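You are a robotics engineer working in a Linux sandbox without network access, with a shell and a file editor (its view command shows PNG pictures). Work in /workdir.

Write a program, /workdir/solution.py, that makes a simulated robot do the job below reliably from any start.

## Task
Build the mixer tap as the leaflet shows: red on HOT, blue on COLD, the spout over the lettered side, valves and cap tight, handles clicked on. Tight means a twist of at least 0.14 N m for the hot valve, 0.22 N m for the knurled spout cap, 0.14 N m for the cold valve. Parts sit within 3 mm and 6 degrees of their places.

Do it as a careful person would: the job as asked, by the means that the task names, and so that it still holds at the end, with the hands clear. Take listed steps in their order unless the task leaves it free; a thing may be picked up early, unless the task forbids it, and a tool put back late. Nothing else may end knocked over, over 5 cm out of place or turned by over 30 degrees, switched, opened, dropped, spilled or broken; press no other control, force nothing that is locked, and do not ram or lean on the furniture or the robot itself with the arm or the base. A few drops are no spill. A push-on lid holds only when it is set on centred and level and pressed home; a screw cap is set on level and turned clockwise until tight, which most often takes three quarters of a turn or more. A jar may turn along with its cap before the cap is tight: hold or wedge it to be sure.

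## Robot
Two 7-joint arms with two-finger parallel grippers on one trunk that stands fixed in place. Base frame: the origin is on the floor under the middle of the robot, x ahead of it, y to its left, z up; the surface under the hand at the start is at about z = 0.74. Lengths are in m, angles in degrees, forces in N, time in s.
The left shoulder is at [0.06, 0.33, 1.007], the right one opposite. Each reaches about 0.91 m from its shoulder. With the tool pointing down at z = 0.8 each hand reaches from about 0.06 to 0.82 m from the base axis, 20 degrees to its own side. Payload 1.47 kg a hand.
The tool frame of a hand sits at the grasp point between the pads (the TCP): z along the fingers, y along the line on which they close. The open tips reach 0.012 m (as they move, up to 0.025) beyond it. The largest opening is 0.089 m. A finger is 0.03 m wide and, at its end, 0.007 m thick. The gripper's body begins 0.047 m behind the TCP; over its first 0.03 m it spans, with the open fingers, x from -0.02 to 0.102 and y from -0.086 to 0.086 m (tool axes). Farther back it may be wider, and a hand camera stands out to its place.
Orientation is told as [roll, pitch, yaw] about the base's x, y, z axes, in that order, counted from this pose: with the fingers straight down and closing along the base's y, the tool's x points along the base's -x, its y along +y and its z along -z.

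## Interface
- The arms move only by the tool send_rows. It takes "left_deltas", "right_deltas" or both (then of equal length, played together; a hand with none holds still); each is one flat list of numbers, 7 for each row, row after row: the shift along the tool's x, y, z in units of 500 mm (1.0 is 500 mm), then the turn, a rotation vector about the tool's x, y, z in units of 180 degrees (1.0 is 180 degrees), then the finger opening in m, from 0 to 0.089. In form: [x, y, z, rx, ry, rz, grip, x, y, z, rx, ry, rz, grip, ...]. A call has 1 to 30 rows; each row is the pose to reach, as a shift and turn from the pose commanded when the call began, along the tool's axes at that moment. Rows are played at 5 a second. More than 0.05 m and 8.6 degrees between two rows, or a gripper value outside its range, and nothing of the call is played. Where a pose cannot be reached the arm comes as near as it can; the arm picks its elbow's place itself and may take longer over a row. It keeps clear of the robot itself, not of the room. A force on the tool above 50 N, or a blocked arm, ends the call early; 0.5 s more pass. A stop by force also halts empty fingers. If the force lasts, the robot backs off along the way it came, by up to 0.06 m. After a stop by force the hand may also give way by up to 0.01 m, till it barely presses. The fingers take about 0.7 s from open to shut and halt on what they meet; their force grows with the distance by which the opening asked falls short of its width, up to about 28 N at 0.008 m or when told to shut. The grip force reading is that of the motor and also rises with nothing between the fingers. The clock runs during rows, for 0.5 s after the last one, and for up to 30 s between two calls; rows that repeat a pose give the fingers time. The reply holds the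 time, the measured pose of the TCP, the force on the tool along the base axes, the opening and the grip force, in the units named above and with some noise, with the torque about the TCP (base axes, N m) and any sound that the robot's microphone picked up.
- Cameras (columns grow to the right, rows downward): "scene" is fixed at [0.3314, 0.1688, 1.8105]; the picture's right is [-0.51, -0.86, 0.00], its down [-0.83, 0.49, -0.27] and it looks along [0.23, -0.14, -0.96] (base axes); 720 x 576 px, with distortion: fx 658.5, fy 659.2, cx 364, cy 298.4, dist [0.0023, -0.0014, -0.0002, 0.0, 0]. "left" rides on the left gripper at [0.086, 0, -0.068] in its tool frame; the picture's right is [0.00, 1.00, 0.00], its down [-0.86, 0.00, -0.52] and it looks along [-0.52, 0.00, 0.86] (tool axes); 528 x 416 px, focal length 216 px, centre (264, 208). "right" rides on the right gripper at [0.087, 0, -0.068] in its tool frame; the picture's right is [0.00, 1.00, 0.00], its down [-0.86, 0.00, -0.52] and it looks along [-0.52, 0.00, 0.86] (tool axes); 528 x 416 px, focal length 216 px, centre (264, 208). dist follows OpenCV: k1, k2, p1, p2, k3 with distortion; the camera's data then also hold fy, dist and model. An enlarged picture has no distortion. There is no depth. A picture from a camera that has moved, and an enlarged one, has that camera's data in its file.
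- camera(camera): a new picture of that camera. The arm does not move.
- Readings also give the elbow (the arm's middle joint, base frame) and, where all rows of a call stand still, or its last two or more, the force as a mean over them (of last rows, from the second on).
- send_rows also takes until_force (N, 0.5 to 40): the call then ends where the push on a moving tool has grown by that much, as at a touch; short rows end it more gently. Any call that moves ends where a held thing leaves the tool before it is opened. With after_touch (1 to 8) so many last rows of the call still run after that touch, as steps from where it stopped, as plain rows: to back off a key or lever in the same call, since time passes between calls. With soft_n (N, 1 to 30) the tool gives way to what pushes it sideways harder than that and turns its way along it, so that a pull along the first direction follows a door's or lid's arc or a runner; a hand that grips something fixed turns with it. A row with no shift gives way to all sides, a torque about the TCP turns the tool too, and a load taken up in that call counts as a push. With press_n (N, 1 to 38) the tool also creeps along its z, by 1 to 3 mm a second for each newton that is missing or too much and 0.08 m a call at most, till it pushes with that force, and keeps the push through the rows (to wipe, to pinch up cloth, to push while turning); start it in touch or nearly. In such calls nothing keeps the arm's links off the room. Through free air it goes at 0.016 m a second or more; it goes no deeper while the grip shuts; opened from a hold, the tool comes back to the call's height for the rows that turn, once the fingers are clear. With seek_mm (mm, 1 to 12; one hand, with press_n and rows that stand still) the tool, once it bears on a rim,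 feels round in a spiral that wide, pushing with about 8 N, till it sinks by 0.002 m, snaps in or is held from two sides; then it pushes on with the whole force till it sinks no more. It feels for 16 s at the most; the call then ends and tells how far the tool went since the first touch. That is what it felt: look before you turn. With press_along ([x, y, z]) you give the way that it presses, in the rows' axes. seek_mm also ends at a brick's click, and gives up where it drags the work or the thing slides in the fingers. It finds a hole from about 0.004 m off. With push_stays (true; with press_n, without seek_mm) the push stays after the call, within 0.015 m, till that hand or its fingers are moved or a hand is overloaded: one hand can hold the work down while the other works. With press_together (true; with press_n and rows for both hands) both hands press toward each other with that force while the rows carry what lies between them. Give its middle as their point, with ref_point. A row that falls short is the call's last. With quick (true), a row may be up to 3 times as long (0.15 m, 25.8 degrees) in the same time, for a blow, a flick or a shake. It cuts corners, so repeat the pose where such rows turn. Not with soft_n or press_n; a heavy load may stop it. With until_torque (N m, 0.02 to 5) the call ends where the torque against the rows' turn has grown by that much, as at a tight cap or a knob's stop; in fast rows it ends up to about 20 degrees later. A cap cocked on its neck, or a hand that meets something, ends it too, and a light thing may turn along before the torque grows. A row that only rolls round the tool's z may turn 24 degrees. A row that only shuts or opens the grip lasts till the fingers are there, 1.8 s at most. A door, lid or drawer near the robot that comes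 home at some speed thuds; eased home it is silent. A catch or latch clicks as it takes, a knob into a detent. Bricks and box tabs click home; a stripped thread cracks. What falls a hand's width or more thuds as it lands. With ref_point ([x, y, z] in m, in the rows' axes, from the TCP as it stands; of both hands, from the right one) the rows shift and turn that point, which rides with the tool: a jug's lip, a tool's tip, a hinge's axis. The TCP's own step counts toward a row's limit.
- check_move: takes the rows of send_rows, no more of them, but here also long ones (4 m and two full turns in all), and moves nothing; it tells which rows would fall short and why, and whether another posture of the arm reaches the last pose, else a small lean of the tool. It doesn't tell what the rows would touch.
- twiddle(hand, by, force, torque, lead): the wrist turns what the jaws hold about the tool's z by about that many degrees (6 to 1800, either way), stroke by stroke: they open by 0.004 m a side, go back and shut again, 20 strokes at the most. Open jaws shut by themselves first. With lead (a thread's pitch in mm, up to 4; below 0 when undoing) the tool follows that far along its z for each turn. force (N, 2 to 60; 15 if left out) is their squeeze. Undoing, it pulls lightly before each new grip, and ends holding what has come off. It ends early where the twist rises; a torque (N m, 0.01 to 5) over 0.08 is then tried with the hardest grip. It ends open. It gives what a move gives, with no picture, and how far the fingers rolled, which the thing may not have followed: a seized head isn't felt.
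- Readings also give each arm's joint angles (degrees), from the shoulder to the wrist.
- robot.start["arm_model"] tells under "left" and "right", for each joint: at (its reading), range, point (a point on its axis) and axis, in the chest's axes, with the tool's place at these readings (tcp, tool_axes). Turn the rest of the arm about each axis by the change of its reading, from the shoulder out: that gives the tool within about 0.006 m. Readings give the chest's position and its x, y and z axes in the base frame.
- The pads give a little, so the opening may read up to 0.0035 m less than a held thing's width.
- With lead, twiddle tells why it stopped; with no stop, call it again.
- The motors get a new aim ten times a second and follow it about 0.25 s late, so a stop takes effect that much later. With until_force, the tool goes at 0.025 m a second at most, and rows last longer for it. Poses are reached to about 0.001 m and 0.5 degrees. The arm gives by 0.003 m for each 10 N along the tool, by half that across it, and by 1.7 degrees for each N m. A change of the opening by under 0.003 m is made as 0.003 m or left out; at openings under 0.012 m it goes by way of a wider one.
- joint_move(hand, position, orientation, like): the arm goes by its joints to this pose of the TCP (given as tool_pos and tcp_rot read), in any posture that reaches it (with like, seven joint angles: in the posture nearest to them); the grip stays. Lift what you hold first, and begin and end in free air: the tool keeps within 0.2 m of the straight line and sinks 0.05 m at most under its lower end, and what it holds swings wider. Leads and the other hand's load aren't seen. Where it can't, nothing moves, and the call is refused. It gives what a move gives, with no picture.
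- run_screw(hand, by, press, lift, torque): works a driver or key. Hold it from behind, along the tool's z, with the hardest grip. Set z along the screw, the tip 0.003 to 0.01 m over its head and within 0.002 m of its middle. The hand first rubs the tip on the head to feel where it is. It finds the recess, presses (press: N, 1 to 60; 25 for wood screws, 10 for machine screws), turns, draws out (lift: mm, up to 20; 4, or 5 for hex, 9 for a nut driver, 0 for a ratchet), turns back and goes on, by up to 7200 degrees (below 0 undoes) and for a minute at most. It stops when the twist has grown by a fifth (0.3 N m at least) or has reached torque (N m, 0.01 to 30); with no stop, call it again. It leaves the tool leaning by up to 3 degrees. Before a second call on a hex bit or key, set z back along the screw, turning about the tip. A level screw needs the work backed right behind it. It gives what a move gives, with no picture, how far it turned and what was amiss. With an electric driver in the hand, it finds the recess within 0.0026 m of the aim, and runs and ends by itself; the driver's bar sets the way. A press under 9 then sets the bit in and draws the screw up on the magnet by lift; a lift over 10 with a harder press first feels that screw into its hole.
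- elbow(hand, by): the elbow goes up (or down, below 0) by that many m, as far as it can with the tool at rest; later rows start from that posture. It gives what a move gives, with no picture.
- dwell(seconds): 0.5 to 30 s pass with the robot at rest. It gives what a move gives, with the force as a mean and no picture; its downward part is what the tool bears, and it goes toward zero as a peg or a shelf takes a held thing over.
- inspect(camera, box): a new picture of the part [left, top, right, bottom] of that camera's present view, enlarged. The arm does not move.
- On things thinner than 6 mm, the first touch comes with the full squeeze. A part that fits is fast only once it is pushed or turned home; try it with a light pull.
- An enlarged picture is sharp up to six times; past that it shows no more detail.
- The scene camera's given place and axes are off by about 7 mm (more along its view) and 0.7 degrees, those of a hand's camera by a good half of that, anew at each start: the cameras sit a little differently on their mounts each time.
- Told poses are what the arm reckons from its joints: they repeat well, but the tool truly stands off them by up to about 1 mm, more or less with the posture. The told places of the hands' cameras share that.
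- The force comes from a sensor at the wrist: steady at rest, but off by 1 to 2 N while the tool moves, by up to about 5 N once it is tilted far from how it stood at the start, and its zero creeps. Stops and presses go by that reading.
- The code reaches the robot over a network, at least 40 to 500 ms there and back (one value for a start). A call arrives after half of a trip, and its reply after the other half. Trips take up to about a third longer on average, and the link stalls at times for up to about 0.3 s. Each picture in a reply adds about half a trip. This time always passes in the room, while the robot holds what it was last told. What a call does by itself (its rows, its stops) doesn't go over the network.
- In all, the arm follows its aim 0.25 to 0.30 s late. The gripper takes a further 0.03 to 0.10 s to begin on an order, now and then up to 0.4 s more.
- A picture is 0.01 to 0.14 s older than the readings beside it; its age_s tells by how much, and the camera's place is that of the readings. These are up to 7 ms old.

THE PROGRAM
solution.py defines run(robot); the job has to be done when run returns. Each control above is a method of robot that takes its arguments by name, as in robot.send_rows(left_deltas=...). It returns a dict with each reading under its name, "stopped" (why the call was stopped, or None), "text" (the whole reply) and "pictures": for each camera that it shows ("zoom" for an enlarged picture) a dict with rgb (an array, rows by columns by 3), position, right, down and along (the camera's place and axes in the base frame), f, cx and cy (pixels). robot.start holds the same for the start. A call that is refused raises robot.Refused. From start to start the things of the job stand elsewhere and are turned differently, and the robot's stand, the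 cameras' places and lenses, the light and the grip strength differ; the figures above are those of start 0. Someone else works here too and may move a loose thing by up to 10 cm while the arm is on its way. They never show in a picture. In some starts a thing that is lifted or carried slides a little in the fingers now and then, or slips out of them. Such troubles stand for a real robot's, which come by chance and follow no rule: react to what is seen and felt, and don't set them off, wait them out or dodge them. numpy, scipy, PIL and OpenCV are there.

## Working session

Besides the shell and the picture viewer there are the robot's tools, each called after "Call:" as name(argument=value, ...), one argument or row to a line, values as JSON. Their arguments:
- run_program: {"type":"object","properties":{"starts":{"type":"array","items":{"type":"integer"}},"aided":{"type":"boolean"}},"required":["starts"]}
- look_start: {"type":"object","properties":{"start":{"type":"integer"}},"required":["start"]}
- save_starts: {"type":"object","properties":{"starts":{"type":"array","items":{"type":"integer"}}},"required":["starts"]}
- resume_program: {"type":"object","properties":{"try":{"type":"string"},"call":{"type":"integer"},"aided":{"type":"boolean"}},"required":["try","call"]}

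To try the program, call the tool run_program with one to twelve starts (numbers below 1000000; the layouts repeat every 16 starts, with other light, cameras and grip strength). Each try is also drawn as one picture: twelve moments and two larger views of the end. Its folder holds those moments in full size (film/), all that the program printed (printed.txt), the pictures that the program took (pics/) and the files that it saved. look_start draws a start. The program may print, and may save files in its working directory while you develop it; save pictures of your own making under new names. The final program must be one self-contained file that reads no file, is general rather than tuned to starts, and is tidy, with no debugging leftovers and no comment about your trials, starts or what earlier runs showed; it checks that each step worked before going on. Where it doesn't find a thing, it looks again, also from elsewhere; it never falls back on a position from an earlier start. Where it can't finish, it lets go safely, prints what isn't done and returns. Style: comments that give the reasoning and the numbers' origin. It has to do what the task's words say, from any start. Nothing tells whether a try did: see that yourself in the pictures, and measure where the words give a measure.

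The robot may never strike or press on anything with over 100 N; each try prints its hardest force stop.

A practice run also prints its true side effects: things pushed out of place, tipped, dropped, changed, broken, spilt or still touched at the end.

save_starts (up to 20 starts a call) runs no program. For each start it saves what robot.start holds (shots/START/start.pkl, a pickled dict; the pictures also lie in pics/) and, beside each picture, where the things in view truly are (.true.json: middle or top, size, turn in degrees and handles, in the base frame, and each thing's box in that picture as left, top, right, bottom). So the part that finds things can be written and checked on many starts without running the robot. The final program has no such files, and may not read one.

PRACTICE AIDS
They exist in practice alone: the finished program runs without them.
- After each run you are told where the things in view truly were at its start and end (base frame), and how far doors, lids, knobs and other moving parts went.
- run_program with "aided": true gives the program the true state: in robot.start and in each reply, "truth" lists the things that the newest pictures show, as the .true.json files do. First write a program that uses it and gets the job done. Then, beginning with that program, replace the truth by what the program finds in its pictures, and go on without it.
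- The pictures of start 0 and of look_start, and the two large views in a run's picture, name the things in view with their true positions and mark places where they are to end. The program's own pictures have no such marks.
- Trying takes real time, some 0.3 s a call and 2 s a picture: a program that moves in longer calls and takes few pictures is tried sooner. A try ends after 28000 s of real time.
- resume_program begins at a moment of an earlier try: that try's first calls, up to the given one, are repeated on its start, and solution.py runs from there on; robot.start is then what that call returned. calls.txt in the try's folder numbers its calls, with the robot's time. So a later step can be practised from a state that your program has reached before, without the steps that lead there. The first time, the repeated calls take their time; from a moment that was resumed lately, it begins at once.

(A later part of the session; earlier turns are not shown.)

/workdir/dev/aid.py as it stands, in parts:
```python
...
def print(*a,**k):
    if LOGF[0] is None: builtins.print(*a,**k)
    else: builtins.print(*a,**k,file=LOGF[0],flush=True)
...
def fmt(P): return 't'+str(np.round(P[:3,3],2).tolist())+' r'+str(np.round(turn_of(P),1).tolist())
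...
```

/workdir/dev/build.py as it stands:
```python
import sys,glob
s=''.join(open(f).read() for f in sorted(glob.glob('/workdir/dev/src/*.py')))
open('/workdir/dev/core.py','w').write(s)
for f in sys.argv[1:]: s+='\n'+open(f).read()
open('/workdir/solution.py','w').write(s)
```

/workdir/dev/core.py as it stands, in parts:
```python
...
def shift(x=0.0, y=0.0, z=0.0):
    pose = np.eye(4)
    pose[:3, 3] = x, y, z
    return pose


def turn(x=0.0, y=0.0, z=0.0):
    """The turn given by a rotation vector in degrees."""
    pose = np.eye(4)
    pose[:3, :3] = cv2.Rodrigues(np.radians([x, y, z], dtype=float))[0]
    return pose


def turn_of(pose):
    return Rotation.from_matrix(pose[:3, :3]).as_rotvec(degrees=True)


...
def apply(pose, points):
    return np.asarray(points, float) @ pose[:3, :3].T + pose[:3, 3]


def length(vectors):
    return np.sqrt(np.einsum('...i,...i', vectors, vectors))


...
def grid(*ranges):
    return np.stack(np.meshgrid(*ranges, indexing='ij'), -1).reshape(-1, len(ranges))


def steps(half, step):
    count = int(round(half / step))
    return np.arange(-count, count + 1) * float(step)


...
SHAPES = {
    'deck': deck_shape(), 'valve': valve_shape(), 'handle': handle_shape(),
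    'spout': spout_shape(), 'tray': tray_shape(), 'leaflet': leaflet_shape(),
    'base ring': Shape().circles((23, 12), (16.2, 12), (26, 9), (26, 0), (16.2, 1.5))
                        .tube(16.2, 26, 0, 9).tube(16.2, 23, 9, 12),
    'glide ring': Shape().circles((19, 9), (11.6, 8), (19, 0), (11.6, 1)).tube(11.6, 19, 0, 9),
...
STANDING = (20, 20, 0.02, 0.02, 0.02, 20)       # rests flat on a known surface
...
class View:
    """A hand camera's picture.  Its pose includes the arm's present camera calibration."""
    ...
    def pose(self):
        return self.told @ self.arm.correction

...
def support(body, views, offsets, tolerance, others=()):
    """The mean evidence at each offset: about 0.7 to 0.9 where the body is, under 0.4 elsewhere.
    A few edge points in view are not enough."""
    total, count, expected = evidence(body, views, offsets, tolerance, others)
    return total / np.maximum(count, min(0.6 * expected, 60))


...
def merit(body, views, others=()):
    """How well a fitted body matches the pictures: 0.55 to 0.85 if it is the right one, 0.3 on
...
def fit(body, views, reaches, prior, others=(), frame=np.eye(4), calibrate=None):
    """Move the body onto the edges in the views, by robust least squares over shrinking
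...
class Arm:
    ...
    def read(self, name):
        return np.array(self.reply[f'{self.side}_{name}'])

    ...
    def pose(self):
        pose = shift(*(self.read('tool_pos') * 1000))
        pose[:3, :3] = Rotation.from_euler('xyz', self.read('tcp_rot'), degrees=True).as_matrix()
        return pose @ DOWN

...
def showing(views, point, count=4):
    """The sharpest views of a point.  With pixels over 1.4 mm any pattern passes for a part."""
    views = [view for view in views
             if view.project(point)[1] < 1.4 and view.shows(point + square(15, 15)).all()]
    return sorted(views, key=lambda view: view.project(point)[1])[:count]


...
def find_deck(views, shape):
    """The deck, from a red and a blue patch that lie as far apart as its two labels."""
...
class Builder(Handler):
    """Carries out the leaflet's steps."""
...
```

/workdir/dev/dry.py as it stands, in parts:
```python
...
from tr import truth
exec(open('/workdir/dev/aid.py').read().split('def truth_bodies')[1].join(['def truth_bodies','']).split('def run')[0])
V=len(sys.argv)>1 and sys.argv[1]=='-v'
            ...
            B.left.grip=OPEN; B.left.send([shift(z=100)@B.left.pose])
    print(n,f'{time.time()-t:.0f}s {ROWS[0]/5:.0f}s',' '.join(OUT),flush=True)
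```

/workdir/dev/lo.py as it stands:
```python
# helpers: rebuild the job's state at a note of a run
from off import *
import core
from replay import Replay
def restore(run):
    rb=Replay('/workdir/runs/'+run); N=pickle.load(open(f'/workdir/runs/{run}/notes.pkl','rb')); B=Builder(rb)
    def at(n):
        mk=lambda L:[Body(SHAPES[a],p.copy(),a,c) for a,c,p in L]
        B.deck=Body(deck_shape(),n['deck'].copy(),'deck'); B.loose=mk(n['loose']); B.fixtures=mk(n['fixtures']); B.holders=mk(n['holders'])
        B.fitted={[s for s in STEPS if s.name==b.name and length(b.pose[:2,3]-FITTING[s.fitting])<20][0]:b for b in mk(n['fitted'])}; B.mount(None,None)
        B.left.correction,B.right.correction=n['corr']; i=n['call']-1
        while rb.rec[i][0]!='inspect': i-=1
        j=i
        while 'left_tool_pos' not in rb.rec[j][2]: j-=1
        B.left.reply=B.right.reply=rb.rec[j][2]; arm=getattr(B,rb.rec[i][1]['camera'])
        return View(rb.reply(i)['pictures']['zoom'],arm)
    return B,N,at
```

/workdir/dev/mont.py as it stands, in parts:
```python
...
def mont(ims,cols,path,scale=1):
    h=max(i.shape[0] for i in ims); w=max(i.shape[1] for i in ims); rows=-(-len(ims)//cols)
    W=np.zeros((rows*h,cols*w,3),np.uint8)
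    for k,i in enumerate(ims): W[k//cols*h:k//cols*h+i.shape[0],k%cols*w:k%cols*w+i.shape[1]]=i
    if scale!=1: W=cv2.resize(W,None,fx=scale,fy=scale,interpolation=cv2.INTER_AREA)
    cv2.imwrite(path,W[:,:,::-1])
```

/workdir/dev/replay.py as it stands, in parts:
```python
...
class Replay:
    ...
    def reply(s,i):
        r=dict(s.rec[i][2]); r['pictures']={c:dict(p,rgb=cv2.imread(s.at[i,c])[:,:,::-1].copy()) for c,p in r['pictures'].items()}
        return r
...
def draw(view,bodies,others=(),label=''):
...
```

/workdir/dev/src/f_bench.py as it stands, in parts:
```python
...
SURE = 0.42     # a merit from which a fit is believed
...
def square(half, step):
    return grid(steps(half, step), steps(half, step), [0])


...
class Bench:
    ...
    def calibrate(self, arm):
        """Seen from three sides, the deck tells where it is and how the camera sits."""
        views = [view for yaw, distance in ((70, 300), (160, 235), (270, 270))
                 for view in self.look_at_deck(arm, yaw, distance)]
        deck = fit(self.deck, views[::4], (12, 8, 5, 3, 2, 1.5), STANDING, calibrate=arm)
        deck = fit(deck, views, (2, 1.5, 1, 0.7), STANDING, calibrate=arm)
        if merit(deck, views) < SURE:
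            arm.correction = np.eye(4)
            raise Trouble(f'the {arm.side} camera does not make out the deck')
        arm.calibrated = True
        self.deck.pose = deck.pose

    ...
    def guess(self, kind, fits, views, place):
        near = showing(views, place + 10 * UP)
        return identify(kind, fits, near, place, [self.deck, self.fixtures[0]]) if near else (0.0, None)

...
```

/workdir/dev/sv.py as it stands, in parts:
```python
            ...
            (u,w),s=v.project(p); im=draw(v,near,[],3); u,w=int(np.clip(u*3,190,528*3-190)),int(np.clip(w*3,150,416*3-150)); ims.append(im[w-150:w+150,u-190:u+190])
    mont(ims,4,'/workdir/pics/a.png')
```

```bash
cd /workdir; for n in 64 65 66 67 68 69 70 71; do echo "#### $n"; grep -E "^DROP|^examine|^find_on|^FAILED|^(red|blue|base|shr|gl|sp|cap|Look|Draw|Not|The).*\.$" runs/019_start$n/log.txt | cut -c1-110 | uniq -c | sed 's/^ *1 //' | head -60; done | cut -c1-120 | head -330
```

```text
#### 64
DROP base ring at [557.0, -98.0, 837.0]
base ring on COLD: forced drop.
find_on False
examine #147 base ring True [571.0, -77.0, 757.0] 17 0.77
DROP valve at [490.0, 74.0, 833.0]
red valve on HOT: forced drop.
find_on False
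examine #243 valve True [351.0, -56.0, 753.0] 90 0.9
DROP valve at [351.0, 29.0, 800.0]
blue valve on COLD: forced drop.
find_on False
examine #371 valve True [386.0, 60.0, 753.0] 90 0.88
DROP shroud at [371.0, 49.0, 856.0]
shroud on COLD: forced drop.
find_on False
examine #534 shroud False [688.0, -363.0, 828.0] 91 0.26
examine #540 shroud False [683.0, -363.0, 836.0] 91 0.27
shroud on COLD: the right arm fell short.
examine #589 shroud False [722.0, 531.0, 784.0] 95 0.27
examine #596 shroud True [693.0, 82.0, 762.0] 162 0.68
examine #604 shroud True [335.0, 83.0, 760.0] 89 0.61
DROP handle at [544.0, 163.0, 862.0]
red handle on HOT: forced drop.
find_on False
examine #688 handle True [543.0, 172.0, 756.0] 16 0.79
DROP handle at [568.0, 73.0, 888.0]
blue handle on COLD: forced drop.
find_on False
examine #802 handle True [553.0, 79.0, 790.0] 54 0.71
blue handle on COLD: no way to grip the handle.
examine #851 handle True [553.0, 79.0, 790.0] 54 0.72
blue handle on COLD: no way to grip the handle.
find_on False
examine #901 handle True [553.0, 79.0, 790.0] 54 0.71
blue handle on COLD: no way to grip the handle.
examine #950 handle True [553.0, 79.0, 790.0] 55 0.72
blue handle on COLD: no way to grip the handle.
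find_on False
examine #1001 handle True [553.0, 79.0, 790.0] 55 0.72
blue handle on COLD: no way to grip the handle.
examine #1049 handle True [553.0, 79.0, 790.0] 55 0.72
blue handle on COLD: no way to grip the handle.
find_on False
examine #1100 handle True [553.0, 79.0, 790.0] 54 0.72
blue handle on COLD: no way to grip the handle.
examine #1149 handle True [553.0, 79.0, 789.0] 54 0.72
blue handle on COLD: no way to grip the handle.
find_on False
examine #1199 handle True [553.0, 79.0, 789.0] 54 0.72
blue handle on COLD: no way to grip the handle.
FAILED blue handle on COLD
Not done: blue handle on COLD, glide ring on the post, spout on the post, cap on the post.
#### 65
red valve on HOT: the valve is not where it was.
find_on False
examine #166 valve True [377.0, 83.0, 753.0] 90 0.87
DROP valve at [372.0, 71.0, 795.0]
red valve on HOT: forced drop.
examine #224 valve True [360.0, 141.0, 753.0] 90 0.83
DROP valve at [406.0, -55.0, 786.0]
blue valve on COLD: forced drop.
find_on False
examine #349 valve True [345.0, -125.0, 753.0] 90 0.88
DROP shroud at [450.0, 100.0, 855.0]
shroud on COLD: forced drop.
find_on False
examine #496 shroud True [555.0, 105.0, 758.0] 180 0.72
shroud on COLD: no free way for the right arm.
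examine #553 shroud True [555.0, 105.0, 759.0] 180 0.69
examine #573 shroud False [370.0, -0.0, 760.0] 90 0.49
shroud on COLD: the shroud has rolled away.
find_on False
examine #625 shroud False [802.0, -235.0, 808.0] 143 0.22
examine #631 shroud False [867.0, -271.0, 770.0] 52 0.3
examine #638 shroud False [231.0, 0.0, 766.0] 51 0.25
examine #644 shroud False [846.0, -207.0, 810.0] 127 0.23
examine #650 shroud False [754.0, -250.0, 769.0] 105 0.27
examine #658 shroud False [636.0, 288.0, 833.0] 2 0.46
examine #666 shroud False [886.0, -138.0, 766.0] 88 0.28
examine #672 shroud False [816.0, -222.0, 783.0] 165 0.26
examine #678 shroud False [872.0, -185.0, 780.0] 73 0.28
examine #686 shroud False [374.0, -5.0, 765.0] 81 0.45
shroud on COLD: the shroud is not to be seen.
examine #736 shroud False [836.0, -220.0, 783.0] 77 0.27
examine #742 shroud False [862.0, -133.0, 774.0] 86 0.31
examine #750 shroud False [644.0, 306.0, 846.0] 92 0.31
shroud on COLD: the right arm fell short.
find_on False
examine #803 shroud False [847.0, -148.0, 762.0] 124 0.3
examine #809 shroud False [846.0, -149.0, 763.0] 124 0.39
examine #815 shroud False [827.0, -256.0, 779.0] 103 0.21
examine #823 shroud False [640.0, 296.0, 791.0] 160 0.46
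examine #831 shroud False [845.0, -150.0, 765.0] 124 0.38
examine #837 shroud False [839.0, -155.0, 788.0] 102 0.28
examine #845 shroud False [694.0, 325.0, 836.0] 137 0.32
examine #853 shroud False [196.0, -459.0, 792.0] 68 0.29
examine #861 shroud False [699.0, 311.0, 832.0] 137 0.34
examine #867 shroud False [713.0, 389.0, 816.0] 55 0.25
examine #875 shroud False [861.0, -183.0, 784.0] 67 0.29
examine #881 shroud False [755.0, -250.0, 769.0] 96 0.29
examine #889 shroud False [660.0, 128.0, 884.0] 64 0.27
examine #895 shroud False [669.0, 602.0, 767.0] 21 0.33
shroud on COLD: the shroud is not to be seen.
examine #945 shroud False [251.0, 46.0, 808.0] 49 0.26
examine #951 shroud False [803.0, -234.0, 807.0] 140 0.28
examine #959 shroud False [233.0, -24.0, 768.0] 51 0.26
examine #967 shroud False [860.0, -273.0, 778.0] 52 0.29
examine #973 shroud False [730.0, -447.0, 767.0] 41 0.26
examine #980 shroud False [728.0, -289.0, 774.0] 72 0.28
examine #986 shroud False [805.0, -234.0, 807.0] 135 0.28
examine #994 shroud False [665.0, 669.0, 799.0] 101 0.2
examine #1002 shroud False [839.0, -134.0, 761.0] 129 0.26
examine #1010 shroud False [681.0, 110.0, 878.0] 123 0.28
#### 66
base ring on HOT: the fingers met something beside the base ring.
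find_on False
examine #127 base ring True [603.0, 400.0, 750.0] 0 0.76
examine #135 base ring True [569.0, -14.0, 750.0] 0 0.72
DROP base ring at [586.0, 367.0, 836.0]
base ring on HOT: forced drop.
examine #197 base ring True [569.0, -14.0, 750.0] 1 0.71
examine #205 base ring True [579.0, 345.0, 755.0] 23 0.73
base ring on HOT: the left arm stopped in row 4 (left hand): the held thing left the tool; the commanded pose 
find_on False
examine #273 base ring True [569.0, -14.0, 750.0] 0 0.71
examine #279 base ring True [409.0, -89.0, 746.0] 0 0.76
DROP valve at [651.0, 162.0, 833.0]
blue valve on COLD: forced drop.
find_on False
examine #465 valve True [617.0, 173.0, 786.0] 90 0.91
shroud on COLD: the shroud sits badly in the fingers.
DROP shroud at [552.0, -183.0, 774.0]
The shroud could not be put back: forced drop.
find_on False
examine #612 shroud True [552.0, -184.0, 762.0] 0 0.64
DROP handle at [626.0, 371.0, 862.0]
red handle on HOT: forced drop.
find_on False
examine #685 handle True [688.0, 414.0, 760.0] 54 0.78
DROP cap at [657.0, 599.0, 794.0]
cap on the post: forced drop.
find_on False
examine #857 cap True [660.0, 600.0, 755.0] 0 0.75
find_on True
The tap is built.
#### 67
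red valve on HOT: the valve is not where it was.
find_on False
examine #150 valve True [395.0, 512.0, 753.0] 89 0.83
DROP valve at [417.0, 343.0, 786.0]
red valve on HOT: forced drop.
examine #208 valve True [440.0, 263.0, 753.0] 90 0.86
blue valve on COLD: the left arm stopped in row 6 (left hand): the held thing left the tool; the commanded pos
find_on False
examine #343 valve True [464.0, 89.0, 753.0] 90 0.9
DROP valve at [459.0, 87.0, 793.0]
blue valve on COLD: forced drop.
examine #401 valve True [515.0, 16.0, 753.0] 90 0.86
DROP shroud at [720.0, 196.0, 863.0]
shroud on HOT: forced drop.
find_on False
examine #525 shroud True [506.0, -242.0, 762.0] 0 0.72
examine #533 shroud False [802.0, 99.0, 811.0] 102 0.35
examine #539 shroud True [722.0, 188.0, 823.0] 26 0.65
DROP shroud at [544.0, 204.0, 853.0]
shroud on COLD: forced drop.
find_on True
DROP handle at [720.0, 196.0, 853.0]
red handle on HOT: forced drop.
find_on True
DROP glide ring at [633.0, 200.0, 862.0]
glide ring on the post: forced drop.
find_on True
DROP spout at [616.0, 179.0, 881.0]
spout on the post: forced drop.
find_on False
examine #746 spout True [839.0, -158.0, 831.0] 37 0.54
spout on the post: the fingers missed the spout.
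examine #800 spout False [839.0, -323.0, 778.0] 13 0.35
examine #808 spout False [750.0, 248.0, 848.0] 87 0.41
examine #814 spout False [730.0, 583.0, 797.0] 121 0.34
examine #822 spout False [845.0, -294.0, 769.0] 76 0.35
examine #830 spout False [743.0, 170.0, 862.0] 114 0.4
examine #836 spout False [719.0, 198.0, 800.0] 174 0.47
examine #844 spout False [838.0, -291.0, 775.0] 76 0.35
examine #850 spout False [792.0, -243.0, 822.0] 74 0.3
examine #856 spout False [831.0, -233.0, 795.0] 94 0.38
examine #862 spout False [837.0, -315.0, 776.0] 104 0.35
examine #870 spout False [720.0, 253.0, 850.0] 123 0.42
examine #876 spout False [687.0, 181.0, 868.0] 80 0.36
examine #884 spout False [820.0, -163.0, 762.0] 119 0.4
examine #890 spout False [799.0, -234.0, 795.0] 73 0.33
examine #896 spout False [878.0, -208.0, 763.0] 91 0.37
examine #904 spout False [714.0, 246.0, 865.0] 121 0.46
examine #912 spout False [838.0, -315.0, 777.0] 104 0.37
examine #918 spout False [763.0, -280.0, 825.0] 98 0.34
examine #924 spout False [632.0, -304.0, 800.0] 92 0.38
examine #932 spout False [749.0, 168.0, 848.0] 114 0.39
examine #938 spout False [735.0, 175.0, 880.0] 114 0.36
examine #944 spout False [657.0, 189.0, 900.0] 80 0.31
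examine #950 spout False [591.0, 265.0, 868.0] 74 0.28
examine #956 spout False [631.0, 200.0, 830.0] 3 0.33
examine #962 spout False [562.0, 275.0, 835.0] 73 0.35
examine #970 spout False [685.0, -299.0, 816.0] 73 0.39
find_on False
spout on the post: the spout is not to be seen.
#### 68
DROP valve at [718.0, 115.0, 833.0]
red valve on HOT: forced drop.
find_on False
examine #189 valve False [713.0, 186.0, 829.0] 15 0.0
examine #195 valve True [715.0, 113.0, 810.0] 163 0.52
red valve on HOT: no way to grip the valve.
examine #244 valve False [709.0, 120.0, 831.0] 20 0.5
examine #250 valve False [704.0, 129.0, 849.0] 18 0.39
examine #256 valve False [713.0, 113.0, 816.0] 17 0.45
examine #262 valve False [729.0, 171.0, 819.0] 145 0.31
examine #268 valve False [729.0, 171.0, 829.0] 137 0.0
examine #274 valve False [722.0, 173.0, 840.0] 40 0.0
find_on False
red valve on HOT: the valve is not to be seen.
find_on False
examine #326 valve False [712.0, 123.0, 821.0] 50 0.47
examine #332 valve False [712.0, 123.0, 821.0] 50 0.47
examine #338 valve False [725.0, 186.0, 831.0] 49 0.29
examine #344 valve False [712.0, 123.0, 821.0] 51 0.47
examine #350 valve False [704.0, 139.0, 845.0] 56 0.29
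examine #356 valve True [713.0, 113.0, 817.0] 19 0.73
DROP shroud at [706.0, 184.0, 862.0]
shroud on HOT: forced drop.
find_on False
examine #559 shroud True [630.0, -193.0, 762.0] 0 0.72
examine #567 shroud False [274.0, 407.0, 765.0] 62 0.26
examine #574 shroud True [669.0, 206.0, 793.0] 90 0.61
examine #592 shroud False [450.0, -100.0, 760.0] 90 0.41
shroud on HOT: the shroud has rolled away.
examine #641 shroud True [630.0, -193.0, 762.0] 0 0.75
examine #649 shroud True [717.0, 115.0, 775.0] 155 0.55
examine #657 shroud False [764.0, -227.0, 828.0] 124 0.26
examine #663 shroud False [833.0, -153.0, 800.0] 56 0.25
examine #671 shroud True [718.0, 114.0, 775.0] 154 0.55
examine #677 shroud True [718.0, 114.0, 776.0] 153 0.56
examine #685 shroud False [768.0, -185.0, 824.0] 56 0.3
examine #693 shroud False [831.0, 26.0, 804.0] 57 0.35
examine #701 shroud False [287.0, 134.0, 832.0] 76 0.31
examine #709 shroud False [804.0, 187.0, 810.0] 147 0.34
examine #715 shroud False [765.0, 143.0, 836.0] 146 0.21
examine #723 shroud False [413.0, -445.0, 804.0] 70 0.25
examine #730 shroud False [288.0, 211.0, 830.0] 75 0.27
examine #738 shroud False [283.0, 646.0, 772.0] 96 0.27
examine #745 shroud False [663.0, 145.0, 861.0] 104 0.34
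examine #753 shroud False [217.0, -459.0, 799.0] 116 0.29
examine #761 shroud False [251.0, 528.0, 818.0] 108 0.32
examine #768 shroud False [748.0, 105.0, 837.0] 59 0.28
find_on False
shroud on COLD: the shroud is not to be seen.
find_on False
examine #846 shroud False [276.0, 404.0, 769.0] 62 0.24
examine #852 shroud False [278.0, 405.0, 772.0] 62 0.26
examine #859 shroud True [720.0, 116.0, 803.0] 0 0.68
examine #865 shroud False [582.0, 656.0, 821.0] 73 0.24
examine #872 shroud False [709.0, 178.0, 834.0] 131 0.24
examine #880 shroud False [748.0, -170.0, 859.0] 124 0.35
shroud on COLD: the right arm fell short.
examine #931 shroud False [834.0, -152.0, 798.0] 56 0.41
examine #939 shroud False [831.0, 25.0, 803.0] 57 0.42
examine #945 shroud False [837.0, 173.0, 787.0] 146 0.36
#### 69
DROP base ring at [601.0, 294.0, 837.0]
base ring on HOT: forced drop.
find_on False
examine #135 base ring True [564.0, -118.0, 750.0] 0 0.75
examine #143 base ring True [612.0, 275.0, 757.0] 17 0.72
DROP valve at [463.0, 273.0, 807.0]
red valve on HOT: forced drop.
find_on False
examine #237 valve True [433.0, 122.0, 753.0] 90 0.9
DROP shroud at [410.0, 50.0, 785.0]
shroud on COLD: forced drop.
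find_on False
examine #437 shroud True [409.0, 53.0, 758.0] 0 0.77
DROP handle at [689.0, 255.0, 862.0]
red handle on HOT: forced drop.
find_on False
examine #508 handle True [696.0, 252.0, 757.0] 15 0.75
DROP handle at [410.0, 50.0, 755.0]
blue handle on COLD: forced drop.
find_on False
examine #613 handle True [408.0, 56.0, 753.0] 0 0.85
glide ring on the post: the fingers missed the glide ring.
find_on False
examine #696 glide ring True [632.0, 462.0, 748.0] 0 0.96
DROP cap at [623.0, 148.0, 862.0]
cap on the post: forced drop.
      2 find_on True
The tap is built.
#### 70
DROP base ring at [659.0, 86.0, 837.0]
base ring on COLD: forced drop.
find_on False
examine #146 base ring True [650.0, 64.0, 762.0] 46 0.7
DROP valve at [370.0, -100.0, 755.0]
red valve on HOT: forced drop.
find_on False
examine #241 valve True [506.0, 193.0, 753.0] 90 0.87
DROP valve at [490.0, 201.0, 796.0]
blue valve on COLD: forced drop.
find_on False
examine #380 valve True [432.0, 143.0, 753.0] 90 0.87
DROP shroud at [451.0, 102.0, 823.0]
shroud on COLD: forced drop.
find_on False
examine #528 shroud False [743.0, 198.0, 819.0] 129 0.29
examine #536 shroud False [865.0, -229.0, 793.0] 57 0.29
examine #542 shroud False [815.0, -198.0, 802.0] 53 0.23
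examine #548 shroud False [871.0, -135.0, 768.0] 87 0.3
examine #554 shroud False [703.0, -452.0, 804.0] 75 0.26
examine #562 shroud False [741.0, 196.0, 822.0] 129 0.24
examine #568 shroud False [693.0, 181.0, 882.0] 129 0.29
examine #574 shroud False [729.0, 167.0, 837.0] 129 0.35
examine #581 shroud False [755.0, 44.0, 819.0] 124 0.33
examine #587 shroud False [737.0, 44.0, 796.0] 103 0.31
examine #593 shroud False [681.0, 158.0, 822.0] 125 0.34
shroud on COLD: the shroud is not to be seen.
examine #642 shroud False [713.0, 228.0, 847.0] 46 0.24
examine #648 shroud False [779.0, 243.0, 811.0] 137 0.29
examine #654 shroud False [700.0, 288.0, 829.0] 134 0.3
examine #662 shroud False [846.0, -147.0, 760.0] 124 0.34
examine #668 shroud False [819.0, -228.0, 774.0] 122 0.29
```

```bash
cd /workdir; for n in 65 67 68 70 71; do echo "#### $n"; grep -E "^DROP|^examine.*True|^FAILED|^(red|blue|base|shr|gl|sp|cap|Look|Draw|Not|The).*\.$" runs/019_start$n/log.txt | cut -c1-110 | uniq -c | sed 's/^ *1 //' | tail -14; done; cat runs/019_start71/log.txt | cut -c1-200 | head -20; ls -l --time-style=full-iso runs/019_start*/log.txt | awk '{print $7,$9}'
```

```text
#### 65
examine #349 valve True [345.0, -125.0, 753.0] 90 0.88
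DROP shroud at [450.0, 100.0, 855.0]
shroud on COLD: forced drop.
examine #496 shroud True [555.0, 105.0, 758.0] 180 0.72
shroud on COLD: no free way for the right arm.
examine #553 shroud True [555.0, 105.0, 759.0] 180 0.69
shroud on COLD: the shroud has rolled away.
shroud on COLD: the shroud is not to be seen.
shroud on COLD: the right arm fell short.
      2 shroud on COLD: the shroud is not to be seen.
shroud on COLD: the right arm fell short.
      2 shroud on COLD: the shroud is not to be seen.
FAILED shroud on COLD
Not done: shroud on COLD, red handle on HOT, blue handle on COLD, glide ring on the post, spout on the post, c
#### 67
spout on the post: the spout is not to be seen.
spout on the post: the deck is not to be seen.
examine #1106 spout True [846.0, 96.0, 845.0] 161 0.54
spout on the post: no way to grip the spout.
examine #1236 spout True [895.0, -229.0, 828.0] 33 0.51
spout on the post: no way to grip the spout.
examine #1282 spout True [835.0, 49.0, 789.0] 37 0.62
spout on the post: no way to grip the spout.
examine #1356 spout True [698.0, 154.0, 862.0] 94 0.5
spout on the post: the spout is not where it was.
spout on the post: the spout is not to be seen.
spout on the post: the deck is not to be seen.
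FAILED spout on the post
Not done: spout on the post, cap on the post.
#### 68
examine #1421 shroud True [577.0, 211.0, 770.0] 164 0.53
examine #1434 shroud True [726.0, 112.0, 773.0] 161 0.67
shroud on COLD: the shroud is not to be seen.
examine #1515 shroud True [721.0, 115.0, 803.0] 3 0.65
examine #1534 shroud True [720.0, 116.0, 803.0] 1 0.66
shroud on COLD: the right arm fell short.
examine #1649 shroud True [720.0, 116.0, 803.0] 0 0.69
examine #1662 shroud True [719.0, 117.0, 777.0] 163 0.63
shroud on COLD: the shroud is not to be seen.
examine #1750 shroud True [577.0, 213.0, 770.0] 162 0.55
examine #1830 shroud True [571.0, 200.0, 770.0] 167 0.54
shroud on COLD: the shroud is not to be seen.
FAILED shroud on COLD
Not done: shroud on COLD, red handle on HOT, blue handle on COLD, glide ring on the post, spout on the post, c
#### 70
examine #1082 handle True [676.0, 49.0, 765.0] 171 0.8
blue handle on COLD: no way to grip the handle.
examine #1133 handle True [676.0, 49.0, 765.0] 171 0.83
blue handle on COLD: no way to grip the handle.
examine #1181 handle True [676.0, 49.0, 765.0] 171 0.83
blue handle on COLD: no way to grip the handle.
examine #1232 handle True [676.0, 49.0, 765.0] 171 0.8
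blue handle on COLD: no way to grip the handle.
examine #1281 handle True [676.0, 49.0, 765.0] 171 0.8
blue handle on COLD: no way to grip the handle.
examine #1331 handle True [676.0, 48.0, 765.0] 171 0.81
blue handle on COLD: no way to grip the handle.
FAILED blue handle on COLD
Not done: blue handle on COLD, glide ring on the post, spout on the post, cap on the post.
#### 71
      4 Looking over the table: the right camera does not make out the deck.
Not done: base ring on HOT, base ring on COLD, red valve on HOT, blue valve on COLD, shroud on HOT, shroud on 
Looking over the table: the right camera does not make out the deck.
Looking over the table: the right camera does not make out the deck.
Looking over the table: the right camera does not make out the deck.
Looking over the table: the right camera does not make out the deck.
Not done: base ring on HOT, base ring on COLD, red valve on HOT, blue valve on COLD, shroud on HOT, shroud on COLD, red handle on HOT, blue handle on COLD, glide ring on the post, spout on the post, c
11:16:30.168929850 runs/019_start64/log.txt
11:34:19.408962910 runs/019_start65/log.txt
10:24:00.200832457 runs/019_start66/log.txt
14:40:15.251888828 runs/019_start67/log.txt
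12:28:10.237545321 runs/019_start68/log.txt
10:10:45.840807896 runs/019_start69/log.txt
11:26:24.892948239 runs/019_start70/log.txt
09:04:55.132685745 runs/019_start71/log.txt
```

```bash
cd /workdir/dev; cat > /tmp/e.py <<'EOF'
import sys; sys.path.insert(0,'/workdir/dev')
from lo import *
run=sys.argv[1]
rb=Replay('/workdir/runs/'+run); B=Builder(rb); A={'left':B.left,'right':B.right}
V=[]; last=rb.start
for i,(nm,k,r) in enumerate(rb.rec):
    if 'left_tool_pos' in r: last=r
    if nm=='inspect' and len(V)<42: A[k['camera']].reply=last; V.append(View(rb.reply(i)['pictures']['zoom'],A[k['camera']]))
deck=find_deck(V[:30],SHAPES['deck']); print(fmt(deck.pose))
deck=fit(deck,showing(V[:30],deck.middle),(6,4,3,2),STANDING); print(fmt(deck.pose))
W=V[30:]
ims=[draw(v,[deck]) for v in W[::4]]
d=fit(deck,W[::4],(12,8,5,3,2,1.5),STANDING,calibrate=B.right); print(fmt(d.pose),fmt(B.right.correction),merit(d,W[::4]))
d=fit(d,W,(2,1.5,1,.7),STANDING,calibrate=B.right); print(fmt(d.pose),fmt(B.right.correction),merit(d,W),[round(merit(d,[w]),2) for w in W])
ims+=[draw(v,[d]) for v in W[::4]]+[draw(v,[d]) for v in W[1:4]]
mont(ims,3,'/workdir/pics/a.png')
EOF
python3 /tmp/e.py 019_start71; grep -h "^calibrated" ../runs/01[6-9]*/log.txt | cut -c1-70 | awk '{print}' | head -70
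```

```text
t[598.99 192.52 740.  ] r[ 0.   0.  53.4]
t[599.04 192.67 739.99] r[-0.000e+00  1.000e-02  5.338e+01]
t[600.63 199.76 739.99] r[-1.000e-02  1.000e-02  5.503e+01] t[ -2.77 -20.5    0.8 ] r[-4.17  1.25 -0.68] 0.2680352966952867
t[600.44 200.24 739.99] r[-1.000e-02  2.000e-02  5.537e+01] t[ -3.31 -23.27   1.32] r[-4.78  1.44 -0.9 ] 0.23740515556786385 [np.float64(0.22), np.float64(0.16), np.float64(0.23), np.float64(0.12), np.float64(0.09), np.float64(0.04), np.float64(0.02), np.float64(0.07), np.float64(0.46), np.float64(0.43), np.float64(0.55), np.float64(0.37)]
calibrated right t[2.28, 2.99, 0.01] r[0.1, 0.2, 0.4] 0.78 deck t[595.
calibrated left t[5.09, 1.3, 8.68] r[-0.3, -0.5, 0.1] 0.8 deck t[595.8
calibrated right t[6.85, -5.05, 3.24] r[0.4, -1.5, 3.4] 0.67 deck t[63
calibrated left t[2.84, -1.36, -7.67] r[-0.2, -0.4, 0.5] 0.79 deck t[6
calibrated right t[2.95, -2.63, 2.6] r[-0.2, -0.2, -0.5] 0.81 deck t[6
calibrated left t[-1.8, 4.93, 2.79] r[0.3, -0.2, 0.4] 0.78 deck t[654.
calibrated right t[0.61, 5.05, 1.83] r[0.2, -0.2, 0.2] 0.74 deck t[608
calibrated right t[3.32, 0.13, 9.66] r[0.4, -0.0, -0.3] 0.69 deck t[59
calibrated left t[3.48, -1.61, -3.85] r[-0.4, -0.3, 0.3] 0.8 deck t[59
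calibrated right t[-2.15, 0.15, 5.41] r[0.2, -0.2, -0.3] 0.78 deck t[6
calibrated left t[-0.13, -2.04, -0.65] r[-0.0, -0.1, -0.5] 0.77 deck t
calibrated left t[-0.22, -1.51, -0.17] r[0.2, -0.1, -0.7] 0.75 deck t[
calibrated right t[-0.33, 3.83, -10.09] r[0.2, -0.2, 0.4] 0.8 deck t[5
calibrated left t[1.19, 3.45, 0.25] r[0.1, -0.7, 1.3] 0.79 deck t[576.
calibrated right t[-0.56, -0.97, 2.28] r[0.0, -0.1, 0.1] 0.77 deck t[6
calibrated left t[-1.18, 4.89, -1.42] r[0.1, 0.8, -0.4] 0.74 deck t[63
calibrated right t[0.08, -2.31, -2.21] r[-0.3, 0.0, -0.3] 0.78 deck t[
calibrated left t[-2.13, 3.51, -7.09] r[0.1, 0.2, -0.0] 0.78 deck t[62
calibrated right t[3.02, -3.26, -4.96] r[-0.0, -0.1, 0.7] 0.79 deck t[
calibrated right t[2.18, -4.4, 7.61] r[0.0, 0.2, 0.3] 0.74 deck t[553.
calibrated left t[-0.32, 2.5, -0.99] r[0.2, -0.5, 0.5] 0.8 deck t[554.
calibrated right t[0.52, 0.85, -2.84] r[0.1, -0.3, 0.5] 0.74 deck t[59
calibrated left t[3.89, 0.59, 8.46] r[-0.1, -0.2, 0.5] 0.78 deck t[595
calibrated right t[3.76, 0.39, -11.77] r[-0.1, -0.5, -0.4] 0.61 deck t
calibrated left t[2.23, 2.15, 1.88] r[-0.2, -0.5, 0.9] 0.79 deck t[633
calibrated right t[1.42, 0.46, 4.36] r[0.0, -0.1, 0.1] 0.76 deck t[633
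calibrated left t[0.22, -3.24, 1.15] r[-0.0, 0.2, -0.7] 0.79 deck t[63
calibrated right t[2.99, -2.53, 6.48] r[-0.3, -0.9, 0.6] 0.77 deck t[6
calibrated left t[-0.94, 0.31, 3.15] r[0.2, -0.2, -0.2] 0.74 deck t[69
calibrated right t[0.17, -2.75, -3.22] r[0.0, 0.1, -0.0] 0.74 deck t[6
calibrated left t[3.0, -3.18, 10.59] r[-0.0, 0.1, 0.1] 0.78 deck t[633
calibrated right t[0.63, 0.72, 0.58] r[0.3, 0.3, 0.2] 0.79 deck t[609.
calibrated left t[-5.14, -1.13, -0.79] r[-0.3, 0.9, -0.5] 0.78 deck t[
calibrated right t[-0.2, -1.21, -3.85] r[-0.3, -0.4, -0.1] 0.78 deck t
calibrated left t[-4.95, -2.05, 2.02] r[0.2, 0.2, -0.4] 0.8 deck t[592
calibrated right t[2.93, -1.14, -3.34] r[0.4, -0.1, -0.4] 0.75 deck t[
calibrated left t[-0.2, -4.05, -1.55] r[-0.2, 0.1, 0.4] 0.78 deck t[57
calibrated right t[-0.54, -3.59, -2.88] r[0.1, -0.1, 0.2] 0.76 deck t[
calibrated left t[-2.37, -3.17, -0.41] r[0.4, 0.4, -0.9] 0.81 deck t[6
calibrated right t[-2.68, -1.82, -9.46] r[0.2, 0.2, -0.4] 0.72 deck t[
calibrated left t[-1.4, -1.79, -2.59] r[-0.4, 0.1, -0.6] 0.74 deck t[6
calibrated left t[-3.0, 0.48, -1.78] r[0.1, 0.5, -1.4] 0.69 deck t[654
calibrated right t[-1.42, -1.26, -9.0] r[-0.1, 0.0, -0.2] 0.75 deck t[
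calibrated left t[-2.0, 2.63, 2.35] r[0.0, -0.1, -0.6] 0.8 deck t[622.
calibrated right t[-0.05, 3.9, 3.12] r[0.1, -0.1, 0.2] 0.73 deck t[597
calibrated left t[0.86, -2.55, 3.44] r[0.4, 0.1, -0.1] 0.73 deck t[597
calibrated right t[-1.65, 5.23, 7.18] r[0.1, -0.1, 0.6] 0.79 deck t[55
calibrated left t[-1.07, -1.44, 0.1] r[-0.3, 0.3, -0.4] 0.78 deck t[55
calibrated right t[0.27, -5.44, -3.23] r[0.2, -0.2, 0.2] 0.72 deck t[5
calibrated left t[-0.34, 0.07, -4.49] r[-0.3, -0.2, 0.4] 0.79 deck t[5
calibrated right t[-0.01, 2.89, 2.74] r[0.1, 0.4, -0.6] 0.77 deck t[65
calibrated left t[2.68, -4.43, 1.49] r[-0.3, -0.0, -0.1] 0.77 deck t[6
calibrated right t[0.92, -0.25, -8.34] r[0.0, 0.6, -0.3] 0.78 deck t[6
calibrated left t[2.28, -0.1, 2.57] r[0.4, 0.3, 0.1] 0.76 deck t[654.2
calibrated left t[2.02, -0.08, 3.06] r[0.5, 0.4, -0.4] 0.72 deck t[622
calibrated right t[-2.56, -0.9, 2.44] r[-0.2, 0.5, 0.3] 0.78 deck t[59
calibrated left t[2.52, -0.79, 2.61] r[-0.5, 0.1, -0.1] 0.8 deck t[596
calibrated right t[0.07, 2.49, -1.04] r[0.2, -0.6, 0.5] 0.76 deck t[63
calibrated left t[-1.95, -2.0, 3.21] r[-0.1, 0.7, -0.5] 0.74 deck t[63
calibrated right t[-1.19, 0.75, -5.56] r[-0.3, -0.4, 0.8] 0.75 deck t[
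calibrated left t[2.57, -3.15, 4.94] r[-0.2, 0.2, 0.2] 0.79 deck t[614
calibrated right t[2.17, -2.17, 1.76] r[-0.1, -0.4, 0.3] 0.78 deck t[6
calibrated left t[-2.56, 1.71, -0.63] r[-0.0, 0.3, -0.5] 0.75 deck t[6
calibrated right t[-1.18, -0.56, -0.58] r[-0.2, 0.1, -0.1] 0.76 deck t
calibrated left t[-1.21, -1.41, 3.19] r[-0.5, -0.5, 0.7] 0.75 deck t[6
calibrated left t[-1.56, -1.65, 3.64] r[-0.6, -0.4, 0.5] 0.73 deck t[6
calibrated right t[-2.28, 0.79, 4.66] r[0.2, -0.1, -0.1] 0.74 deck t[6
calibrated left t[1.0, -2.7, 1.06] r[0.2, 0.4, 0.6] 0.8 deck t[622.83,
calibrated right t[3.43, 5.15, 0.21] r[-0.1, -0.3, 0.4] 0.79 deck t[69
calibrated left t[-1.48, 1.91, -9.16] r[0.2, 0.1, -0.5] 0.77 deck t[69
```

View /workdir/pics/a.png

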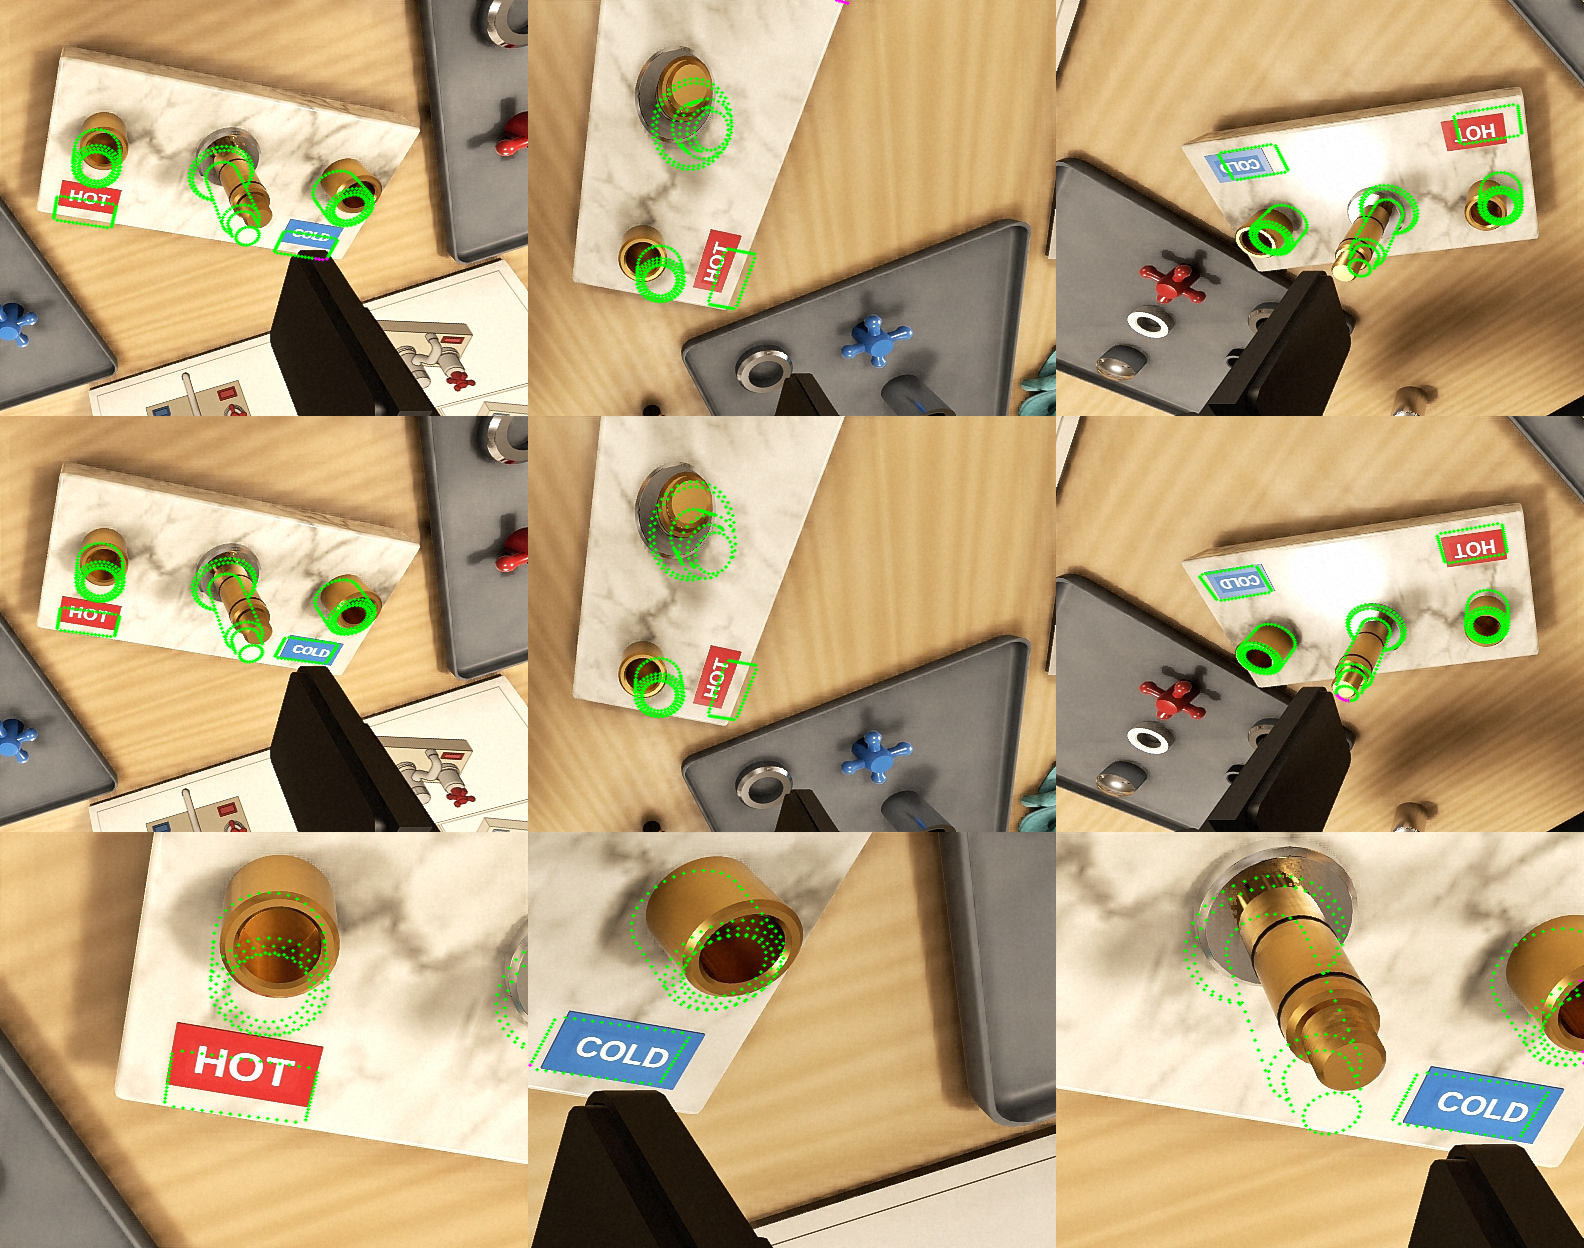

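```bash
cd /workdir/dev; python3 - <<'EOF'
p='src/f_bench.py'; s=open(p).read()
old=s[s.index("        deck = fit(self.deck, views[::4], (12, 8, 5, 3, 2, 1.5)"):s.index("        if merit(deck, views) < SURE:")]
new='''        # A fit from afar may settle on the wrong side of a label, so both are searched for first.
        moves, guesses = square(21, 3.5), []
        for offset in grid(steps(10, 5), steps(10, 5), steps(9, 9)):
            arm.correction = shift(*offset)
            scores = support(self.deck, views[::4], moves, 4)
            guesses.append((scores.max(), arm.correction, moves[scores.argmax()]))
        _, arm.correction, move = max(guesses, key=lambda guess: guess[0])
        deck = self.deck.at(shift(*move) @ self.deck.pose)
        deck = fit(deck, views[::4], (6, 5, 4, 3, 2, 1.5), STANDING, calibrate=arm)
        deck = fit(deck, views, (2, 1.5, 1, 0.7), STANDING, calibrate=arm)
'''
s=s.replace(old,new); open(p,'w').write(s)
EOF
cd ..; python3 dev/build.py; cd dev; cat > t9.py <<'EOF'
# t9.py RUN... : calibration again from the recorded views, with a disturbed first guess
from lo import *
rng=np.random.default_rng(0)
for run in sys.argv[1:]:
    rb=Replay('/workdir/runs/'+run); B=Builder(rb); A={'left':B.left,'right':B.right}
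    V=[]; last=rb.start
    for i,(nm,k,r) in enumerate(rb.rec):
        if 'left_tool_pos' in r: last=r
        if nm=='inspect' and len(V)<54: A[k['camera']].reply=last; V.append(View(rb.reply(i)['pictures']['zoom'],A[k['camera']]))
    deck=find_deck(V[:30],SHAPES['deck']); deck=fit(deck,showing(V[:30],deck.middle),(6,4,3,2),STANDING); out=run[-7:]
    for arm,W in ((B.right,V[30:42]),(B.left,V[42:54])):
        if W[0].arm is not arm: continue
        for d in (0,1):
            a=rng.uniform(0,360); B.deck=deck.at(shift(*apply(turn(z=a),(10*d,0,0)))@deck.pose@turn(z=2*d*rng.choice([-1,1]))); q=iter(W); B.look_at_deck=lambda *a:[next(q) for _ in range(4)]; t=time.time()
            try: B.calibrate(arm); out+=f' | {merit(B.deck,W):.2f} {arm.correction[:3,3].round().astype(int).tolist()}{length(turn_of(arm.correction)):.1f} d{length(B.deck.middle-deck.middle):.0f}'.replace(', ',',')
            except Trouble: out+=' | FAIL'
    print(out,f'{time.time()-t:.0f}s',flush=True)
EOF
R=$(cd ../runs; ls -d 019* 018* 017*); (python3 t9.py $(echo "$R" | awk 'NR%2') > /tmp/a.txt 2>&1 & python3 t9.py $(echo "$R" | awk 'NR%2==0') > /tmp/b.txt 2>&1; wait); cat /tmp/a.txt /tmp/b.txt | sort
```

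```text
start32 | 0.74 [1,1,-3]0.5 d3 | 0.74 [1,1,-3]0.5 d3 | 0.78 [4,1,8]0.6 d2 | 0.78 [4,1,8]0.6 d2 4s
start33 | 0.76 [3,0,-15]0.6 d5 | 0.76 [3,0,-15]0.6 d5 | 0.79 [2,2,2]1.1 d4 | 0.79 [2,2,2]1.1 d4 4s
start35 | 0.74 [1,0,4]0.1 d1 | 0.74 [1,0,4]0.1 d1 | 0.79 [0,-3,1]0.7 d1 | 0.79 [0,-3,1]0.7 d1 4s
start38 | 0.76 [3,-3,6]1.1 d3 | 0.76 [3,-3,6]1.1 d3 | 0.74 [-1,0,3]0.3 d2 | 0.74 [-1,0,3]0.3 d2 4s
start42 | 0.74 [0,-3,-3]0.1 d3 | 0.74 [0,-3,-3]0.1 d3 | 0.78 [3,-3,11]0.1 d2 | 0.78 [3,-3,11]0.1 d2 4s
start44 | 0.79 [1,1,1]0.5 d1 | 0.79 [1,1,1]0.5 d1 | 0.78 [-5,-1,-1]1.1 d1 | 0.78 [-5,-1,-1]1.1 d1 4s
start45 | 0.78 [0,-1,-4]0.5 d5 | 0.78 [0,-1,-4]0.5 d5 | 0.80 [-5,-2,2]0.5 d4 | 0.80 [-5,-2,2]0.5 d4 4s
start47 | 0.75 [3,-1,-3]0.6 d1 | 0.75 [3,-1,-3]0.6 d1 | 0.78 [0,-4,-2]0.4 d2 | 0.78 [0,-4,-2]0.4 d2 4s
start50 | 0.75 [-1,-4,-3]0.3 d5 | 0.75 [-1,-4,-3]0.3 d5 | 0.81 [-2,-3,0]1.1 d4 | 0.81 [-2,-3,0]1.1 d4 4s
start52 | 0.71 [-3,-2,-9]0.5 d2 | 0.71 [-3,-2,-9]0.5 d2 | 0.74 [-1,-2,-3]0.7 d2 | 0.74 [-1,-2,-3]0.7 d2 4s
start53 | 0.75 [-1,-1,-9]0.3 d4 | 0.75 [-1,-1,-9]0.3 d4 | 0.80 [-2,3,2]0.6 d4 | 0.80 [-2,3,2]0.6 d4 4s
start55 | 0.73 [0,4,3]0.3 d5 | 0.73 [0,4,3]0.3 d5 | 0.73 [1,-3,3]0.4 d4 | 0.73 [1,-3,3]0.4 d4 4s
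start56 | 0.79 [-2,5,7]0.7 d1 | 0.79 [-2,5,7]0.7 d1 | 0.78 [-1,-1,0]0.5 d0 | 0.78 [-1,-1,0]0.5 d0 4s
start57 | 0.72 [0,-5,-3]0.4 d1 | 0.72 [0,-5,-3]0.4 d1 | 0.79 [0,0,-4]0.5 d0 | 0.79 [0,0,-4]0.5 d0 4s
start59 | 0.75 [0,3,3]0.8 d3 | 0.75 [0,3,3]0.8 d3 | 0.77 [3,-4,1]0.3 d4 | 0.77 [3,-4,1]0.3 d4 4s
start62 | 0.78 [1,0,-8]0.7 d5 | 0.78 [1,0,-8]0.7 d5 | 0.76 [2,0,3]0.6 d6 | 0.76 [2,0,3]0.6 d6 4s
start64 | 0.78 [-3,-1,2]0.6 d5 | 0.78 [-3,-1,2]0.6 d5 | 0.80 [3,-1,3]0.6 d4 | 0.80 [3,-1,3]0.6 d4 4s
start65 | 0.75 [0,2,-1]0.8 d1 | 0.75 [0,2,-1]0.8 d1 | 0.74 [-2,-2,3]0.9 d1 | 0.74 [-2,-2,3]0.9 d1 4s
start66 | 0.72 [-1,1,-6]0.9 d5 | 0.72 [-1,1,-6]0.9 d5 | 0.79 [3,-3,5]0.3 d3 | 0.79 [3,-3,5]0.3 d3 4s
start67 | 0.76 [2,-2,2]0.5 d3 | 0.76 [2,-2,2]0.5 d3 | 0.75 [-3,2,-1]0.6 d2 | 0.75 [-3,2,-1]0.6 d2 4s
start68 | 0.75 [-1,-1,-1]0.3 d5 | 0.75 [-1,-1,-1]0.3 d5 | 0.75 [-1,-1,3]1.0 d5 | 0.75 [-1,-1,3]1.0 d5 4s
start69 | 0.74 [-2,1,5]0.2 d6 | 0.74 [-2,1,5]0.2 d6 | 0.80 [1,-3,1]0.7 d6 | 0.80 [1,-3,1]0.7 d6 4s
start70 | 0.78 [3,5,0]0.5 d4 | 0.78 [3,5,0]0.5 d4 | 0.77 [-1,2,-9]0.6 d3 | 0.77 [-1,2,-9]0.6 d3 4s
start71 | 0.79 [1,4,2]0.8 d12 | 0.79 [1,4,2]0.8 d12 4s
```

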